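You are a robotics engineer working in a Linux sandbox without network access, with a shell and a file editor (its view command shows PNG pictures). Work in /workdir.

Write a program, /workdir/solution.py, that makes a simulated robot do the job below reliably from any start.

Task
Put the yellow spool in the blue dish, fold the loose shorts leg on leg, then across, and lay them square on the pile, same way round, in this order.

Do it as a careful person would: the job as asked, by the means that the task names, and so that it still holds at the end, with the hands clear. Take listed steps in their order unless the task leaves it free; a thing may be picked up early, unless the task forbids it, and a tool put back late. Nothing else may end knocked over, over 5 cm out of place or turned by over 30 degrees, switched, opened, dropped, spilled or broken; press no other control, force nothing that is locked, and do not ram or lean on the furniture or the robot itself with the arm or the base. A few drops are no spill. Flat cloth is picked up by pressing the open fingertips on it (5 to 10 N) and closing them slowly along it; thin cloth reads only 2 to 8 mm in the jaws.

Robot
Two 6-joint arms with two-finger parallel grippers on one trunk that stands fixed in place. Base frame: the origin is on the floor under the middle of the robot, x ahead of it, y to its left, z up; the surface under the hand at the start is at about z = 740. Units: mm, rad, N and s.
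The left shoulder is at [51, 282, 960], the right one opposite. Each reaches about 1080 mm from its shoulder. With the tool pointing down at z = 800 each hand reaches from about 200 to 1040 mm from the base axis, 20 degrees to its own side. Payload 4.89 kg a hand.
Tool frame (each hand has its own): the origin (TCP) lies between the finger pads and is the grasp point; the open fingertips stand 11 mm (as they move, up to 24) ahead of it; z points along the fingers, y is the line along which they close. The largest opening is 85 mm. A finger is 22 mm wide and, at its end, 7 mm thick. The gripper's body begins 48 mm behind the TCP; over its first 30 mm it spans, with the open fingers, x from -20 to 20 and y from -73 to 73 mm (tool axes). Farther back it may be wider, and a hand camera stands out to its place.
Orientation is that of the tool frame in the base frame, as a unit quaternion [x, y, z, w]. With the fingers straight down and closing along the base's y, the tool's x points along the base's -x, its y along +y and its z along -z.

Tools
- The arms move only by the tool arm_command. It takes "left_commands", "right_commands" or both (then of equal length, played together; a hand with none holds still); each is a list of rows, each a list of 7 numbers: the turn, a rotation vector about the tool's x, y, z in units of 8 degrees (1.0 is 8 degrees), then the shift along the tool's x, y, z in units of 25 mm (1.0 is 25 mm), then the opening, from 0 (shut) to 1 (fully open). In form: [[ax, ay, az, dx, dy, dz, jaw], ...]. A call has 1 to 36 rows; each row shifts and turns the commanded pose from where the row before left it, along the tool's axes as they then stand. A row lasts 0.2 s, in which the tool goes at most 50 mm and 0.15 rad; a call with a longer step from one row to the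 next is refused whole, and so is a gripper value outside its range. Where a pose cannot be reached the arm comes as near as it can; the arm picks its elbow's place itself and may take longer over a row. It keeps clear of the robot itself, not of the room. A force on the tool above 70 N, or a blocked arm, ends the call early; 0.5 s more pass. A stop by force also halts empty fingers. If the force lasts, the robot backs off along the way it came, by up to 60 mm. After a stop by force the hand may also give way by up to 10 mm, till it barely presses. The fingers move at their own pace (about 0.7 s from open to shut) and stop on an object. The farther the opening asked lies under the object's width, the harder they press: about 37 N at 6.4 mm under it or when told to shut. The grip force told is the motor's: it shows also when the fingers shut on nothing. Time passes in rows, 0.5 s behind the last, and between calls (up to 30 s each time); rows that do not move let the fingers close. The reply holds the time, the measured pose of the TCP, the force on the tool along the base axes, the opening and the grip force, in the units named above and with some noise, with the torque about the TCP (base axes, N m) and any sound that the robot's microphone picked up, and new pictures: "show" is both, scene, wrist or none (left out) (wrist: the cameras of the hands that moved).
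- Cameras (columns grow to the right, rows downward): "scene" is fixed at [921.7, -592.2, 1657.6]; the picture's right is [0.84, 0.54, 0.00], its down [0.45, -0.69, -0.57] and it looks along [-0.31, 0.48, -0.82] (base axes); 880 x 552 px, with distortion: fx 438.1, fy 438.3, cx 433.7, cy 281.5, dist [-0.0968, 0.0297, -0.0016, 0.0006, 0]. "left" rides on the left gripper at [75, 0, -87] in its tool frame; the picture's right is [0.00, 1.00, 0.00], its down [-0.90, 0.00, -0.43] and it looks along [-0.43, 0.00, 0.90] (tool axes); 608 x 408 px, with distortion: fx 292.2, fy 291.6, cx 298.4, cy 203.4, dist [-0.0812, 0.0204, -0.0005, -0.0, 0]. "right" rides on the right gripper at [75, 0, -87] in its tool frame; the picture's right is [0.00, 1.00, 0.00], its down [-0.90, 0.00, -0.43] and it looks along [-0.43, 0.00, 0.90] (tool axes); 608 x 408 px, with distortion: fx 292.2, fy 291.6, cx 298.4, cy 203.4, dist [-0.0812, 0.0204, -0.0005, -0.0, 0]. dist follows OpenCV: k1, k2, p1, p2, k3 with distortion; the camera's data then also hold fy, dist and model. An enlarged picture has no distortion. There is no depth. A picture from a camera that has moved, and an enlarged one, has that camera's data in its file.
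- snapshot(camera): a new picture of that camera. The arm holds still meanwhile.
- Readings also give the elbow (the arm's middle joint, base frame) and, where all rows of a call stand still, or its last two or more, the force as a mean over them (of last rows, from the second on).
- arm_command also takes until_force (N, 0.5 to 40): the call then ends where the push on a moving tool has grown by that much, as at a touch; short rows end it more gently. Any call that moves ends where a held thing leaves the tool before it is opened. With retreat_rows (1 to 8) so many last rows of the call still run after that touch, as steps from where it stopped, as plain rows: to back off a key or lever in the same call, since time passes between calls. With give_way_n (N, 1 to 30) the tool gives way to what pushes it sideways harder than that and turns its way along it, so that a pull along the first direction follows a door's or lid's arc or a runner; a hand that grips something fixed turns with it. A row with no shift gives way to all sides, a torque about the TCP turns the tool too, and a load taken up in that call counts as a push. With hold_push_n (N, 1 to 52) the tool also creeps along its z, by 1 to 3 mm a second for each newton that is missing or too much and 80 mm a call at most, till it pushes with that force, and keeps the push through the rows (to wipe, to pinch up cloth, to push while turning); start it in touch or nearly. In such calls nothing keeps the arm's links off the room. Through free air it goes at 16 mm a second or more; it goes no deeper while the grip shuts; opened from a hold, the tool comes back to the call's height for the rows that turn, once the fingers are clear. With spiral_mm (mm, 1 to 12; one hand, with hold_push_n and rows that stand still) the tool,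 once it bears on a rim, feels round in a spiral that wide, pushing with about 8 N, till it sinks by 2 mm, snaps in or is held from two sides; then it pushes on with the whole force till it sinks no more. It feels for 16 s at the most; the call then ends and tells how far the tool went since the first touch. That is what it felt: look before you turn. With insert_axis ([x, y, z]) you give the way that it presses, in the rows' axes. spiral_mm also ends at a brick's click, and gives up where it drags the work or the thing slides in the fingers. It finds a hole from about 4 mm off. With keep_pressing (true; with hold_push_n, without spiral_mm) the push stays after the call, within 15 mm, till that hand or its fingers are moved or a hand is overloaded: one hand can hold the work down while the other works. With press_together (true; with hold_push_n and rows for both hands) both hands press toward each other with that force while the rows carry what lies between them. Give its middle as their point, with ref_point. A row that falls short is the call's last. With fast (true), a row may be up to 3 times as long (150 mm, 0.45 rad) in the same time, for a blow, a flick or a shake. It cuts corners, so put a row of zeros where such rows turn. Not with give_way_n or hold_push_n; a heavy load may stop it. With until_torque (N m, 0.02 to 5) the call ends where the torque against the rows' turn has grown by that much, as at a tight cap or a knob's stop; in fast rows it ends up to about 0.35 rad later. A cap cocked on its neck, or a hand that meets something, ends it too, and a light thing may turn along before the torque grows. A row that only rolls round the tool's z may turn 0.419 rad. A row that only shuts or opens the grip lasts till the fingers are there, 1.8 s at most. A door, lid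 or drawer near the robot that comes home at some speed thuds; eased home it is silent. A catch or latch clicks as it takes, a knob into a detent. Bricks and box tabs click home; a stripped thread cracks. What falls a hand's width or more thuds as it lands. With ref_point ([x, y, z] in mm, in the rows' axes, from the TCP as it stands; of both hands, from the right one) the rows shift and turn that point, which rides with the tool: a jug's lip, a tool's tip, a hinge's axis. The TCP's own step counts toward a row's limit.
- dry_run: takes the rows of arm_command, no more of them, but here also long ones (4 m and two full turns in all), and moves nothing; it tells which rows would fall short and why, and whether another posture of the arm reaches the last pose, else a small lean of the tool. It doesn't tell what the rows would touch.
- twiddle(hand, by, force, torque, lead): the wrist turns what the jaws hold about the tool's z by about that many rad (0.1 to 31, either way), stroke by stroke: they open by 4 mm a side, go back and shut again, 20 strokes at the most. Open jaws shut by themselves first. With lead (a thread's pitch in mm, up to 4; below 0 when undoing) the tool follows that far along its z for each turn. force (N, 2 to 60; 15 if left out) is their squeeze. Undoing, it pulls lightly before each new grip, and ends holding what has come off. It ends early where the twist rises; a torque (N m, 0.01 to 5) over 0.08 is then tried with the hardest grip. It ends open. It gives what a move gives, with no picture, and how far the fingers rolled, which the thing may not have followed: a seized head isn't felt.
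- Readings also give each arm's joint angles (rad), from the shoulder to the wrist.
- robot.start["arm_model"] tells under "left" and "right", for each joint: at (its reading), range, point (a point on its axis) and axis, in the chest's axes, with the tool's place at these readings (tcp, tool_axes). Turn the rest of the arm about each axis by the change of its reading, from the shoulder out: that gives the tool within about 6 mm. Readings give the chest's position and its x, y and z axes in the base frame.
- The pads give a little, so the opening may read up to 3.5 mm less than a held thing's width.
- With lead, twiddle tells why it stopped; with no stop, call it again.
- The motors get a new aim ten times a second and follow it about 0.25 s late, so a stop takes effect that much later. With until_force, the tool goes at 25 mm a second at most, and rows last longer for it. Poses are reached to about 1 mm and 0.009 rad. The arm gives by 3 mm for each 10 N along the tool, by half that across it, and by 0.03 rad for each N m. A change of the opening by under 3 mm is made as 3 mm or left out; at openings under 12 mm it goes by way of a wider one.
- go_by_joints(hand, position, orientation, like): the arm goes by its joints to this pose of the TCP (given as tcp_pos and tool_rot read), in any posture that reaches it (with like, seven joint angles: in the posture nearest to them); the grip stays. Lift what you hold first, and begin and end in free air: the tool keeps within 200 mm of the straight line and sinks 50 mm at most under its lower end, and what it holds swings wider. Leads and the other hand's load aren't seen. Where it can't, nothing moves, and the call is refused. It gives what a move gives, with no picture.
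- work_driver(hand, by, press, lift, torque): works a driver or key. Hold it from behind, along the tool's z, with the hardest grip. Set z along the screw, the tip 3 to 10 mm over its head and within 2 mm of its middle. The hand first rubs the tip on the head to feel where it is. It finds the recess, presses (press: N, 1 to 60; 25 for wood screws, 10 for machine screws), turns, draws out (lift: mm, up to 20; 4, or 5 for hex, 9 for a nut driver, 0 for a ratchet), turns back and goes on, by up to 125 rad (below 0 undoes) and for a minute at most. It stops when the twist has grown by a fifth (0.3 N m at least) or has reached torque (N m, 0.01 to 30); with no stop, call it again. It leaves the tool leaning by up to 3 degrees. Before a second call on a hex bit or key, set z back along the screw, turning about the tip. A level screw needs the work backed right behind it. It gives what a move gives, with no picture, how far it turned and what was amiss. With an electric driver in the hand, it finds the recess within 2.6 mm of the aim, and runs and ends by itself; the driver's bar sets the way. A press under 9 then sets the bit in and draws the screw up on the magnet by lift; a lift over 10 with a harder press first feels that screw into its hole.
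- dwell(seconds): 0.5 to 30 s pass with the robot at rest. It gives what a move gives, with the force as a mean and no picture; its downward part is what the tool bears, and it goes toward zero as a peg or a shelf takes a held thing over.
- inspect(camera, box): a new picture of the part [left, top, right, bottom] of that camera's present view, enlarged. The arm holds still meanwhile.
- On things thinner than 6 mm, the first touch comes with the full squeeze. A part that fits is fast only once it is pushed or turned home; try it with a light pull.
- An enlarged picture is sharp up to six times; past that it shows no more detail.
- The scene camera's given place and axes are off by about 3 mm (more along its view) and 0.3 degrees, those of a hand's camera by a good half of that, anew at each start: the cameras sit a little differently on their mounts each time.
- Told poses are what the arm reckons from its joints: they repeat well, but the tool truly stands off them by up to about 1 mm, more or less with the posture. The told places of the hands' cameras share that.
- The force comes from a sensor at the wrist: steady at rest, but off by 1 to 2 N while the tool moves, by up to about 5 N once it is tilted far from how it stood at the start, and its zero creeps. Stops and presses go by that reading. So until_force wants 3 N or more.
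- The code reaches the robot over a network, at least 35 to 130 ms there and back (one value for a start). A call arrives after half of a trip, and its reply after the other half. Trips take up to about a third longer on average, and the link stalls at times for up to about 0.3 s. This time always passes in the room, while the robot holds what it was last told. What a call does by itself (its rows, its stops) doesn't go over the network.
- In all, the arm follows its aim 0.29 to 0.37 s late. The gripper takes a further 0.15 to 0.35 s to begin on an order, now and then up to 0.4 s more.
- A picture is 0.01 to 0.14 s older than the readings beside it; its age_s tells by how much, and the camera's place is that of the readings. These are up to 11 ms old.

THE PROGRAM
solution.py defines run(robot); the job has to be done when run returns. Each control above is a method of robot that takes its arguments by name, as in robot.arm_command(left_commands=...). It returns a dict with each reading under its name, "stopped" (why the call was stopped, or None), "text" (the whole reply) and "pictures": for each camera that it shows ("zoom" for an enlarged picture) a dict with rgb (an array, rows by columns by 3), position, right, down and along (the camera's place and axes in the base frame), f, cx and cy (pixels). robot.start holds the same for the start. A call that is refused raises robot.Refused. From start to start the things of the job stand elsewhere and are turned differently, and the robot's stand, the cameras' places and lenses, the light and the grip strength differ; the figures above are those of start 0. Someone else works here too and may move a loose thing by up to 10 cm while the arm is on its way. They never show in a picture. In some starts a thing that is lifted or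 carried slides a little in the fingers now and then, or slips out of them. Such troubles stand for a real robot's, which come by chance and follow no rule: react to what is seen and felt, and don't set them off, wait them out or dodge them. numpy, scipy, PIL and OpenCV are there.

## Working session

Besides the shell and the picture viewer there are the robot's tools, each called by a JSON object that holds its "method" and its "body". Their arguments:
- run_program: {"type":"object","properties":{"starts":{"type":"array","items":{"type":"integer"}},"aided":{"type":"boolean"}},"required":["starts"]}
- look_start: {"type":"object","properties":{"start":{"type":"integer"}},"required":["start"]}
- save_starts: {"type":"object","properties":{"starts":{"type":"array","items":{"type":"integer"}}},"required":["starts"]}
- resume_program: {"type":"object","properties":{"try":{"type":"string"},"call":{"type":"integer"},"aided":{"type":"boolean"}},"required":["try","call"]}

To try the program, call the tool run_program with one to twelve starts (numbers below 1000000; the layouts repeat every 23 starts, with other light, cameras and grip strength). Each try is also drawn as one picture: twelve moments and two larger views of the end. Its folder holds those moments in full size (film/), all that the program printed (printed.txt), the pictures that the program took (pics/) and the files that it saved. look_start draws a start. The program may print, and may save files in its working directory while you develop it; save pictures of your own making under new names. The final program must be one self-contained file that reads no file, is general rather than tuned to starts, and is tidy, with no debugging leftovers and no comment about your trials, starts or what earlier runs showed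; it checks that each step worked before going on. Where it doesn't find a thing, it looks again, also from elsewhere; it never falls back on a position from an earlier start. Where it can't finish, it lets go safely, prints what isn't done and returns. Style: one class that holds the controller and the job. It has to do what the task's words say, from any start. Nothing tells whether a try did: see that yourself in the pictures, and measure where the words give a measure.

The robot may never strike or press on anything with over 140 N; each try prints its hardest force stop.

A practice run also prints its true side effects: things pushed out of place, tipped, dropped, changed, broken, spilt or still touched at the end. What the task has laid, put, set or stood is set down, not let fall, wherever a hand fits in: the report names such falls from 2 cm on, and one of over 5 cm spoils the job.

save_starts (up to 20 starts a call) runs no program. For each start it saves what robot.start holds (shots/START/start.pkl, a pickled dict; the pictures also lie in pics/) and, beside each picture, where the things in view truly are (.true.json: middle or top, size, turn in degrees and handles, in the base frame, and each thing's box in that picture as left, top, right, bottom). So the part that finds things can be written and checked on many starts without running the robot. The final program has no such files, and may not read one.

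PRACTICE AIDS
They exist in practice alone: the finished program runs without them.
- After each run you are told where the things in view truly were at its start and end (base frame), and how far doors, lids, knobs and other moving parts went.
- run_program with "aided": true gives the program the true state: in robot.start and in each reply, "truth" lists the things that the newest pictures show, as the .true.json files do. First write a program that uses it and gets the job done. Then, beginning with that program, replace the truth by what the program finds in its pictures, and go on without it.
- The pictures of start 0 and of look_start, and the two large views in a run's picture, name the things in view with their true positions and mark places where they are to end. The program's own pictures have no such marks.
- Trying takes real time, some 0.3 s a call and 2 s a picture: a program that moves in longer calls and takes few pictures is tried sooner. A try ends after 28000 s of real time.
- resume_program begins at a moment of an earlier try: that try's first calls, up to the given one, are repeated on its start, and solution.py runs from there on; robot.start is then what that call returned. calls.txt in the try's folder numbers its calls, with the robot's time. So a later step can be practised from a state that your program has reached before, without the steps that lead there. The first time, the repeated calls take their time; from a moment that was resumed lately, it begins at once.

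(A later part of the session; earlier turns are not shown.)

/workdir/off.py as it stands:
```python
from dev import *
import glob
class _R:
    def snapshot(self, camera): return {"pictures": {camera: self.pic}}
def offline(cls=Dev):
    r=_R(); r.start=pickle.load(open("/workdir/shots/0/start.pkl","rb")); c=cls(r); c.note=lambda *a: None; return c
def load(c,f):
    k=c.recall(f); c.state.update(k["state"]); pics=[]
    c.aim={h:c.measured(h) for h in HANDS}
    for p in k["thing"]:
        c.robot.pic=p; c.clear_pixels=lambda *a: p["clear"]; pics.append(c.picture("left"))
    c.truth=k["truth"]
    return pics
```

```bash
cd /workdir && wc -l job.py dev.py v/t.py && cat job.py | sed -n 1,520p
```

```text
 1021 job.py
   77 dev.py
   32 v/t.py
 1130 total
"""Puts the spool in the dish, spreads the loose shorts, folds them twice and lays them on the pile."""
import itertools
import math

import cv2
import numpy as np
from scipy import ndimage
from scipy.spatial.transform import Rotation

HANDS = ("left", "right")
OTHER = {"left": "right", "right": "left"}
SIDE = {"left": 1.0, "right": -1.0}
UP = np.array([0.0, 0.0, 1.0])

# The robot, in mm.
TOOL_DOWN = np.diag([-1.0, 1.0, -1.0])
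FULL_GAP = 85.0
TIP_OPEN, TIP_SHUT = 11.0, 24.0
CAMERA_AT = np.array([75.0, 0.0, -87.0])
LINK_RADII = np.repeat([62.0, 62, 48, 46, 46, 44, 28, 25, 26], 7)
FINGER_LINK = np.repeat(np.arange(9), 7) == 7
ARM_ROOM = 32.0
STEP, BRISK = 48.0, 80.0

# The things, in mm.
TABLE_TOP = 740.0
SPOOL_WIDTH = 35.0
PILE_HEIGHT = 32.0
# Outlines of the shorts with the waist's middle at the origin and the legs along x: one outer seam,
# the spread pair, the pair folded leg on leg. Last the folded pair, from the corner where both folds meet.
OUTER_SEAM = np.array([(0, 178), (48, 182), (100, 205), (160, 232), (220, 248), (280, 256), (295, 268), (380, 274), (462, 276)], float)
HALVED = np.vstack([(0, 0), (278, 0), (300, 17), (462, 47), OUTER_SEAM[::-1]])
SPREAD = np.vstack([HALVED[:1:-1] * (1, -1), HALVED[1:]])
FOLDED = np.array([(0, 0), (0, -255), (30, -268), (200, -276), (200, -187), (214, -182), (262, -178), (262, 0)], float)
LENGTH, WAIST, CROSS_FOLD = 462.0, 356.0, 262.0
SEAM = float(np.linalg.norm(OUTER_SEAM[-1] - OUTER_SEAM[0]))

# The top view in which the table is charted.
CELL = 2.0
MAP_X, MAP_Y = (100.0, 1260.0), (-1360.0, 900.0)
GRID = np.dstack(np.meshgrid(np.arange(*MAP_X, CELL), np.arange(*MAP_Y, CELL), indexing="ij"))


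def unit(v):
    v = np.asarray(v, float)
    return v / max(np.linalg.norm(v), 1e-9)


def dist(a, b):
    return float(np.linalg.norm(np.asarray(a, float) - np.asarray(b, float)))


def heading(v):
    return math.degrees(math.atan2(v[1], v[0]))


def direction(angle):
    return np.array([math.cos(math.radians(angle)), math.sin(math.radians(angle))])


def left_of(v):
    return np.array([-v[1], v[0]])


def wrap(angle, period=360.0):
    return (angle + period / 2) % period - period / 2


def turn(axis, angle):
    return Rotation.from_rotvec(unit(axis) * math.radians(angle)).as_matrix()


def at(xy, z):
    return np.array([xy[0], xy[1], z], float)


def placed(points, origin, angle):
    """Points of a flat shape, turned by the angle and moved to the origin."""
    along = direction(angle)
    return np.asarray(origin) + np.asarray(points, float) @ np.array([along, left_of(along)])


def tool(yaw, lean=0.0, toward=0.0):
    """Fingers down and camera looking along yaw, with the fingertips leaning toward a heading."""
    return turn(at(direction(toward - 90), 0), lean) @ turn(UP, yaw) @ TOOL_DOWN


def yaw_of(rot):
    return heading(rot[:, 1]) - 90


def cell(p):
    return (np.asarray(p, float)[..., :2] - (MAP_X[0], MAP_Y[0])) / CELL


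def world(c):
    return np.asarray(c, float) * CELL + (MAP_X[0], MAP_Y[0])


def sample(layer, points):
    """The values of a top view layer at these places."""
    index = np.clip(np.round(cell(points)).astype(int), 0, np.array(layer.shape[:2]) - 1)
    return layer[index[..., 0], index[..., 1]]


def morph(mask, operation, radius):
    size = 2 * int(round(radius / CELL)) + 1
    return cv2.morphologyEx(mask.astype(np.uint8), operation, cv2.getStructuringElement(cv2.MORPH_ELLIPSE, (size, size))) > 0


def blur(layer, mm):
    return cv2.GaussianBlur(layer.astype(np.float32), (0, 0), mm / CELL)


def filled(polygon):
    mask = np.zeros(GRID.shape[:2], np.uint8)
    cv2.fillPoly(mask, [np.int32(np.round(cell(polygon)[:, ::-1] * 16))], 1, shift=4)
    return mask > 0


def distance_to(mask):
    return cv2.distanceTransform((~mask).astype(np.uint8), cv2.DIST_L2, 5) * CELL


def blobs(mask, least):
    """The connected parts of at least this area, largest first."""
    labels, _ = ndimage.label(mask)
    areas = np.bincount(labels.ravel())[1:] * CELL ** 2
    return [labels == i + 1 for i in np.argsort(-areas) if areas[i] >= least]


def resampled(polygon, step):
    """Evenly spaced points round a closed polygon."""
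    closed = np.vstack([polygon, polygon[:1]])
    run = np.r_[0, np.cumsum(np.linalg.norm(np.diff(closed, axis=0), axis=1))]
    marks = np.arange(0, run[-1], step)
    return np.c_[np.interp(marks, run, closed[:, 0]), np.interp(marks, run, closed[:, 1])]


def outline(mask):
    """The rim of a blob, anticlockwise, a point every 4 mm."""
    contour = max(cv2.findContours(mask.astype(np.uint8), cv2.RETR_EXTERNAL, cv2.CHAIN_APPROX_NONE)[0], key=len)
    rim = ndimage.gaussian_filter1d(world(contour[:, 0, ::-1]), 1.5, axis=0, mode="wrap")
    ahead = np.roll(rim, -1, axis=0)
    return resampled(rim if np.sum(rim[:, 0] * ahead[:, 1] - rim[:, 1] * ahead[:, 0]) > 0 else rim[::-1], 4.0)


def tangents(rim, reach=3):
    step = np.roll(rim, -reach, axis=0) - np.roll(rim, reach, axis=0)
    return step / np.maximum(np.linalg.norm(step, axis=1, keepdims=True), 1e-9)


def corners_of(rim, least=38.0):
    """The rim's outward corners, as (index, degrees of turn, direction into the blob)."""
    before, after = rim - np.roll(rim, 8, axis=0), np.roll(rim, -8, axis=0) - rim
    bend = wrap(np.degrees(np.arctan2(after[:, 1], after[:, 0]) - np.arctan2(before[:, 1], before[:, 0])))
    peaks = np.where((bend == ndimage.maximum_filter1d(bend, 13, mode="wrap")) & (bend > least))[0]
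    return [(i, bend[i], unit(unit(after[i]) - unit(before[i]))) for i in peaks]


def project(pic, points):
    offset = np.asarray(points, np.float32) - np.float32(pic["position"])
    depth = offset @ np.float32(pic["along"])
    x, y = (np.clip(offset @ np.float32(pic[axis]) / np.maximum(depth, 1.0), -2.2, 2.2) for axis in ("right", "down"))
    k1, k2, p1, p2, k3 = (float(k) for k in pic.get("dist", np.zeros(5)))
    r2 = x * x + y * y
    radial = 1 + r2 * (k1 + r2 * (k2 + r2 * k3))
    u = pic["f"] * (x * radial + 2 * p1 * x * y + p2 * (r2 + 2 * x * x)) + pic["cx"]
    v = pic.get("fy", pic["f"]) * (y * radial + p1 * (r2 + 2 * y * y) + 2 * p2 * x * y) + pic["cy"]
    return u, v, depth


def back_project(pic, pixels, z):
    """Where the rays through these pixels meet the height z."""
    lens = np.array([[pic["f"], 0, pic["cx"]], [0, pic.get("fy", pic["f"]), pic["cy"]], [0, 0, 1]])
    flat = cv2.undistortPoints(np.asarray(pixels, float).reshape(-1, 1, 2), lens, np.asarray(pic.get("dist", np.zeros(5)), float))[:, 0]
    rays = flat[:, :1] * pic["right"] + flat[:, 1:] * pic["down"] + pic["along"]
    return pic["position"] + rays * ((z - pic["position"][2]) / rays[:, 2:])


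class Job:
    """The controller and the job. A step that goes wrong raises RuntimeError, and the job looks again."""

    def __init__(self, robot):
        self.robot = robot
        self.state = dict(robot.start)
        self.arms = {h: self.measure_arm(self.model()[h]) for h in HANDS}
        self.aim = {h: self.measured(h) for h in HANDS}
        self.jaw = {h: 0.0 if self.state[h + "_gripper_force"] > 10 else min(1.0, self.gap(h) / FULL_GAP) for h in HANDS}
        self.table = None
        self.wall = math.inf
        self.target = None
        self.dish = None
        self.pile = None
        self.room = None
        self.shorts_at = None

    def model(self):  #DEV
        return self.robot.start["arm_model"]  #DEV

    # ---------------------------------------------------------------- the arms' geometry

    def measure_arm(self, model):
        arm = {name: np.array(value, float) for name, value in model.items()}
        point, axis = arm["point"], arm["axis"]
        arm["chest"] = np.array(self.state["chest position"], float)
        arm["base"] = point[0] + arm["chest"]
        arm["offset"] = float((point[5] - point[0]) @ axis[1])
        arm["upper"] = np.linalg.norm(np.cross(point[3] - point[1], axis[1]))
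        arm["fore"] = np.linalg.norm(np.cross(point[4] - point[3], axis[1]))
        arm["wrist"] = np.linalg.norm(np.cross(point[6] - point[5], axis[6]))
        arm["hand"] = abs(float((arm["tcp"] - point[5]) @ axis[6]))
        return arm

    def joints(self, h):
        """The places of an arm's joints at its present angles."""
        arm = self.arms[h]
        rot, shift, places = np.eye(3), arm["chest"], []
        for point, axis, angle in zip(arm["point"], arm["axis"], np.array(self.state[h + "_joint angles"]) - arm["at"]):
            places.append(rot @ point + shift)
            step = Rotation.from_rotvec(axis * angle).as_matrix()
            rot, shift = rot @ step, shift + rot @ (point - step @ point)
        return places

    def posture(self, h, pos, rot, limit=0.985):
        """Balls that fill the arm's links at this pose, or None where it is out of reach or meets the table or the wall."""
        arm, z = self.arms[h], rot[:, 2]
        wrist = pos - arm["hand"] * z - arm["base"]
        radius = math.hypot(wrist[0], wrist[1])
        if radius < abs(arm["offset"]) + 45:
            return None
        out = at(direction(heading(wrist) - math.degrees(math.asin(arm["offset"] / radius))), 0)
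        link = unit((z @ out) * UP - z[2] * out)
        cuff = wrist - arm["wrist"] * link
        span = math.hypot(cuff @ out, cuff[2])
        if not 0.25 < span / (arm["upper"] + arm["fore"]) < limit or rot[:, 0] @ link > 0.95:
            return None
        rise = math.atan2(cuff[2], cuff @ out) + math.acos((span ** 2 + arm["upper"] ** 2 - arm["fore"] ** 2) / (2 * span * arm["upper"]))
        elbow = arm["upper"] * (math.cos(rise) * out + math.sin(rise) * UP)
        inward, tip, across = at(left_of(out), 0) * arm["offset"], pos - arm["base"], 40 * rot[:, 1]
        ends = np.array([(inward, elbow + inward), (elbow + inward, elbow), (elbow, cuff - inward), (cuff - 1.4 * inward, cuff),
                         (cuff - 55 * link, wrist), (wrist - 55 * z, tip - 90 * z), (tip - 50 * z - across, tip - 50 * z + across),
                         (tip - 50 * z, tip), (tip - 90 * z, tip + rot @ CAMERA_AT)])
        balls = arm["base"] + (ends[:, :1] + (ends[:, 1:] - ends[:, :1]) * np.linspace(0, 1, 7)[:, None]).reshape(-1, 3)
        free = ((balls[:, 2] - LINK_RADII > TABLE_TOP - 3) | FINGER_LINK) & (balls[:, 0] + LINK_RADII < self.wall)
        return balls if free.all() else None

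    @staticmethod
    def apart(balls, others, room=ARM_ROOM):
        return (np.linalg.norm(balls[:, None] - others, axis=2) - LINK_RADII[:, None] - LINK_RADII).min() > room

    def outward(self, h, p):
        return heading(np.asarray(p)[:2] - self.arms[h]["base"][:2])

    def reach_for(self, h, p, yaw=None, jaw=None):
        """The most upright pose at p with about this yaw, or None."""
        out = self.outward(h, p)
        yaw = out if yaw is None else out + np.clip(wrap(yaw - out), -110, 110)
        for lean in range(0, 85, 4):
            rot = tool(yaw, lean, out)
            if self.posture(h, p, rot, 0.972) is not None:
                return p, rot, jaw
        return None

    # ---------------------------------------------------------------- moving

    def measured(self, h):
        return np.array(self.state[h + "_tcp_pos"], float), Rotation.from_quat(self.state[h + "_tool_rot"]).as_matrix()

    def pos(self, h):
        return self.aim[h][0].copy()

    def gap(self, h):
        return self.state[h + "_finger_gap"]

    def tracks(self, legs, start=None):
        """Rows of (position, rotation, jaw) for both hands. A leg maps hands to such a triple, in which None keeps
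        a part as it is; its "step" is the most mm in a row, and its "rows" the least number of rows."""
        now = {h: (*(start or self.aim)[h][:2], self.jaw[h]) for h in HANDS}
        tracks = {h: [] for h in HANDS}
        for leg in legs:
            goal = {h: tuple(old if new is None else new for old, new in zip(now[h], (*leg.get(h, ()), None, None, None))) for h in HANDS}
            spin = {h: Rotation.from_matrix(now[h][1].T @ goal[h][1]).as_rotvec() for h in HANDS}
            step = leg.get("step", STEP)
            needs = [(dist(goal[h][0], now[h][0]) / step, np.linalg.norm(spin[h]) / (0.145 * max(1, step / STEP))) for h in HANDS]
            count = max(leg.get("rows", 1), math.ceil(np.max(needs)))
            shares = np.arange(1, count + 1) / count
            for h in HANDS:
                (p, rot, jaw), (q, _, new_jaw) = now[h], goal[h]
                turns = Rotation.from_rotvec(np.outer(shares, spin[h])).as_matrix()
                tracks[h] += [(p + t * (q - p), rot @ step, jaw + t * (new_jaw - jaw)) for t, step in zip(shares, turns)]
            now = goal
        return tracks

    def feasible(self, legs, start=None):
        """Whether the arms reach all along these legs and keep apart."""
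        if any(pose is None for leg in legs for pose in leg.values()):
            return False
        tracks = self.tracks(legs, start)
        for row in list(zip(*tracks.values()))[::-1]:
            balls = [self.posture(h, p, rot, 0.994) for h, (p, rot, _) in zip(HANDS, row)]
            if balls[0] is None or balls[1] is None or not self.apart(*balls):
                return False
        return True

    def move(self, *legs, **options):
        """Plays the legs. Returns whether a touch that was asked for ended them."""
        if any(pose is None for leg in legs for pose in leg.values()):
            raise RuntimeError("a place is out of reach")
        tracks = {h: track for h, track in self.tracks(legs).items() if any(h in leg for leg in legs)}
        if any(leg.get("step", STEP) > STEP for leg in legs):
            options["fast"] = True
        for first in range(0, max(map(len, tracks.values())), 36):
            commands = {}
            for h, track in tracks.items():
                (p, rot), rows = self.aim[h], []
                for q, new_rot, jaw in track[first:first + 36]:
                    spin = np.degrees(Rotation.from_matrix(rot.T @ new_rot).as_rotvec()) / 8
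                    rows.append([float(v) for v in (*spin, *rot.T @ (q - p) / 25, np.clip(jaw, 0, 1))])
                    p, rot, self.jaw[h] = q, new_rot, jaw
                commands[h + "_commands"], self.aim[h] = rows, (p, rot)
            self.state.update(self.robot.arm_command(**commands, **options))
            stopped = self.state["stopped"]
            miss = max(dist(self.measured(h)[0], self.pos(h)) for h in tracks)
            self.log_move(commands, options, miss)  #DEV
            if stopped or miss > 12 or "hold_push_n" in options or "out of reach" in self.state["text"]:
                self.aim.update({h: self.measured(h) for h in tracks})
            if stopped and "until_force" in options:
                return True
            if stopped or (miss > 30 and "hold_push_n" not in options):
                raise RuntimeError(stopped or "a hand fell short")
        return False

    def rest_pose(self, h):
        return np.array([430.0, SIDE[h] * 520, TABLE_TOP + 400]), tool(0)

    def travel(self, goals):
        """Takes empty hands through free air to these poses, one by way of its rest pose where the arms would meet."""
        rests = {h: self.rest_pose(h) for h in goals}
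        ways = [[goals]]
        for h in goals:
            others = {o: pose for o, pose in goals.items() if o != h}
            ways += [[{h: goals[h]}, goals], [{h: rests[h], **others}, goals], [{h: rests[h]}, {h: rests[h], **others}, goals]]
        ways += [[rests, goals]] + [[rests, {h: goals[h]}, goals] for h in goals]
        self.move(*next((legs for legs in ways if self.feasible(legs)), [rests, goals]))

    def raised(self, hands, by):
        return {h: (self.pos(h) + by * UP,) for h in hands}

    # ---------------------------------------------------------------- seeing

    def picture(self, h):
        reply = self.robot.snapshot(camera=h)
        self.truth = reply.get("truth")  #DEV
        pic = dict(reply["pictures"][h])
        pic["clear"] = self.clear_pixels(h, pic)
        rgb = cv2.GaussianBlur(pic["rgb"].astype(np.float32), (0, 0), 0.7)
        some = rgb[::3, ::3][pic["clear"][::3, ::3]]
        warmth = some[:, 0] - some[:, 2]
        wood = np.median(some[warmth > 0.75 * np.percentile(warmth, 90)], axis=0)
        pic["tint"], pic["warmth"] = rgb / wood, (rgb[..., 0] - rgb[..., 2]) / (wood[0] - wood[2])
        return pic

    def clear_pixels(self, camera, pic):
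        """The pixels that the robot itself does not fill."""
        hidden = np.zeros(pic["rgb"].shape[:2], np.uint8)
        for h in HANDS:
            joints, (tcp, rot) = self.joints(h), self.measured(h)
            y, z, half = rot[:, 1], rot[:, 2], self.gap(h) / 2
            links = [(joints[0], joints[3], 85), (joints[3], joints[4], 70)]
            if h == camera:
                tip = TIP_SHUT + 3 if half < 38 else TIP_OPEN + 4
                finger = list(itertools.product((-14, 14), (half - 3, half + 13), (tip, -25)))
                knuckle = [(x, *yz) for x in (-18, 18) for yz in ((half + 4, -15), (half + 28, -15), (80, -48), (half / 2 + 8, -60), (80, -60))]
                for part, side in itertools.product((finger, knuckle), (-1, 1)):
                    u, v, _ = project(pic, tcp + np.array(part) * (1, side, 1) @ rot.T)
                    cv2.fillConvexPoly(hidden, cv2.convexHull(np.int32(np.c_[u, v])), 1)
            else:
                links += [(joints[4], joints[5], 70), (joints[5], joints[6] - 100 * z, 70), (joints[6] - 110 * z, tcp - 80 * z, 60),
                          (tcp - 70 * z - 45 * y, tcp - 70 * z + 45 * y, 35), (tcp - 90 * z, tcp + rot @ CAMERA_AT, 35)]
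                links += [(tcp - 60 * z + side * 45 * y, tcp + 10 * z + side * (half + 6) * y, 20) for side in (-1, 1)]
            for start, end, radius in links:
                for u, v, depth in zip(*project(pic, np.linspace(start, end, 14))):
                    slant = 1 + ((u - pic["cx"]) ** 2 + (v - pic["cy"]) ** 2) / pic["f"] ** 2 / 2
                    if depth > 40 and slant < 3:
                        cv2.circle(hidden, (int(u), int(v)), int(radius * slant * pic["f"] / depth), 1, -1)
        hidden[:2], hidden[int(len(hidden) * 0.96):], hidden[:, :2], hidden[:, -2:] = 1, 1, 1, 1
        return hidden == 0

    def chart(self, pics, height=4.0):
        """The top view at this height over the table: tint and warmth, both 1 on bare wood, and what was seen."""
        points = np.dstack([GRID, np.full(GRID.shape[:2], TABLE_TOP + height)])
        tint, warmth = np.ones(GRID.shape[:2] + (3,), np.float32), np.ones(GRID.shape[:2], np.float32)
        best = np.full(GRID.shape[:2], np.inf, np.float32)
        for pic in pics:
            u, v, depth = (a.astype(np.float32) for a in project(pic, points))
            cost = np.hypot(1.5 * np.linalg.norm(GRID - pic["position"][:2], axis=2), pic["position"][2] - TABLE_TOP)
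            use = (cv2.remap(pic["clear"].astype(np.uint8), u, v, cv2.INTER_NEAREST) > 0) & (depth > 30) & (cost < best)
            tint[use], warmth[use] = (cv2.remap(pic[layer], u, v, cv2.INTER_LINEAR)[use] for layer in ("tint", "warmth"))
            best[use] = cost[use]
        return {"tint": tint, "warmth": warmth, "seen": np.isfinite(best)}

    def view_pose(self, h, target, height, back=0.0):
        """An open-handed pose whose camera has the target in the middle of what the fingers leave free."""
        target = np.asarray(target, float)
        for back in np.arange(back, 600, 20.0):
            eye = at(target - back * direction(self.outward(h, target)), TABLE_TOP + height)
            ray = unit(at(target, TABLE_TOP) - eye)
            side = unit(np.array([0.0, 1.0, 0.0]) - ray * ray[1])
            rot = np.column_stack([np.cross(side, ray), side, ray]) @ turn([0, 1, 0], 10)
            if self.posture(h, eye - rot @ CAMERA_AT, rot, 0.975) is not None:
                return eye - rot @ CAMERA_AT, rot, 1.0
        return (*self.rest_pose(h), 1.0)

    def look_from(self, targets, height):
        self.travel({h: self.view_pose(h, target, height) for h, target in targets.items()})
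        return [self.picture(h) for h in targets]

    def on_table(self, points, margin=0.0):
        return np.all((points > self.table[0] + margin) & (points < self.table[1] - margin), axis=-1)

    def cloth_in(self, view):
        tint = view["tint"]
        grey = view["seen"] & (view["warmth"] < 0.42) & (tint.mean(2) < 0.85) & self.on_table(GRID, 6)
        blue = morph((tint[..., 2] > 2.6 * tint[..., 0]) & (tint[..., 2] > 0.4), cv2.MORPH_OPEN, 4)
        grey &= ~morph(blue, cv2.MORPH_DILATE, 14)
        return morph(morph(grey, cv2.MORPH_OPEN, 2), cv2.MORPH_CLOSE, 3)

    def colour_blob(self, pic, colour):
        """The pixels of the largest yellow or blue thing on the table, or None."""
        red, green, blue = np.moveaxis(pic["tint"], 2, 0)
        hit = (blue < 0.55 * red) & (green > 0.7 * red) & (red > 0.35) if colour == "yellow" else (blue > 2.6 * red) & (blue > 0.35)
        hit = cv2.morphologyEx((hit & pic["clear"]).astype(np.uint8), cv2.MORPH_OPEN, np.ones((3, 3), np.uint8))
        count, labels, stats, middles = cv2.connectedComponentsWithStats(hit)
        best, most = None, 250.0 if colour == "yellow" else 2000.0
        for i in range(1, count):
            p = back_project(pic, middles[i], TABLE_TOP + 18)[0]
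            area = stats[i, cv2.CC_STAT_AREA] * ((p - pic["position"]) @ pic["along"] / pic["f"]) ** 2
            if area > most and self.on_table(p[:2]):
                best, most = labels == i, area
        return best

    def spot_spool(self, pic):
        """The spool's middle and the heading of its axis, or None."""
        thread = self.colour_blob(pic, "yellow")
        if thread is None:
            return None
        white = (pic["tint"][..., 2] > 1.17 * pic["tint"][..., 0]) & (pic["tint"][..., 0] > 0.7) & pic["clear"]
        body, whole = (back_project(pic, np.argwhere(part)[:, ::-1], TABLE_TOP + SPOOL_WIDTH / 2)[:, :2] for part in (thread, thread | white))
        whole = whole[np.linalg.norm(whole - body.mean(0), axis=1) < 40]
        return body.mean(0), heading(np.linalg.eigh(np.cov(whole.T))[1][:, 1])

    def spot_dish(self, pic):
        """The dish's middle and the heading of its long side, or None unless all of it shows."""
        blue = self.colour_blob(pic, "blue")
        if blue is None or not pic["clear"][cv2.dilate(blue.astype(np.uint8), np.ones((5, 5), np.uint8)) > 0].all():
            return None
        middle, size, angle = cv2.minAreaRect(back_project(pic, np.argwhere(blue)[:, ::-1], TABLE_TOP + 16)[:, :2].astype(np.float32))
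        return np.array(middle), angle + (90 if size[1] > size[0] else 0)

    def survey(self):
        """Finds the table, the loose shorts and the pile."""
        pics = []
        for x, height in ((520, 700), (700, 640), (420, 640)):
            pics += self.look_from({"left": (x, 330), "right": (x, -480)}, height)
            view = self.chart(pics)
            wood = blobs(morph(view["seen"] & (view["warmth"] > 0.6), cv2.MORPH_OPEN, 10), 0)[0]
            rows, columns = (np.where(sums > 0.3 * sums.max())[0] for sums in (wood.sum(1), wood.sum(0)))
            self.table = world([(rows[0], columns[0]), (rows[-1], columns[-1])])
            garments = blobs(self.cloth_in(view), 15000)[:2]
            edge_seen = all(sample(view["seen"], np.array([x, 0.0])) for x in (self.table[0, 0] - 12, self.table[1, 0] + 12))
            self.show("survey", view, self.cloth_in(view)); self.note(self.table.tolist(), edge_seen)  #DEV
            if len(garments) == 2 and edge_seen:
                break
        if len(garments) < 2:
            raise RuntimeError("the shorts or the pile are not in sight")
        self.wall = self.table[1, 0] - 15
        loose, self.pile = sorted(garments, key=lambda m: m.sum() / np.prod(cv2.minAreaRect(np.float32(np.argwhere(m)))[1]) + m.sum() * CELL ** 2 / 1e5)
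        self.shorts_at = GRID[loose].mean(0)
        return pics

    def search(self, spot, pics, name):
        """What spot finds in these pictures, or else from other places over the table."""
        near, far = self.table[:, 0]
        for x, y in [(None, None), (near + 250, 150), (far - 250, 150), (near + 250, 500), (far - 250, 500)]:
            if x is not None:
                pics = self.look_from({"left": (x, max(y, 250)), "right": (x, -y - 100)}, 550)
            found = [(dist(thing[0], pic["position"][:2]), thing) for pic in pics for thing in [spot(pic)] if thing]
            if found:
                return min(found, key=lambda f: f[0])[1]
        raise RuntimeError(f"the {name} is not in sight")

    # ---------------------------------------------------------------- the spool

    def grip_rotation(self, h, p, closing):
        """The most upright rotation at p whose fingers close along this heading."""
        out = self.outward(h, p)
        pose = self.reach_for(h, p, out + wrap(closing - 90 - out, 180))
        if pose is None:
            raise RuntimeError("a place is out of reach")
        return pose[1]

    def close_look(self, h, spot, place, name, height=280):
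        pics = self.look_from({h: place}, height)
        return self.search(spot, pics, name)

    def put_spool_in_dish(self, pics):
        spool = self.search(self.spot_spool, pics, "spool")
        self.dish = self.search(self.spot_dish, pics, "dish")
        for attempt in range(7):
            h = min(HANDS, key=lambda h: max(dist(p, self.arms[h]["base"][:2]) for p in (spool[0], self.dish[0])))
            self.travel({OTHER[h]: self.rest_pose(OTHER[h])})
            self.dish = self.close_look(h, self.spot_dish, self.dish[0], "dish", 320)
            spool = self.close_look(h, self.spot_spool, spool[0], "spool")
            self.note("spool", spool, "dish", self.dish)  #DEV
            if self.in_dish(spool[0]):
                return
            try:
                self.carry_spool(h, spool)
                spool = self.dish
```

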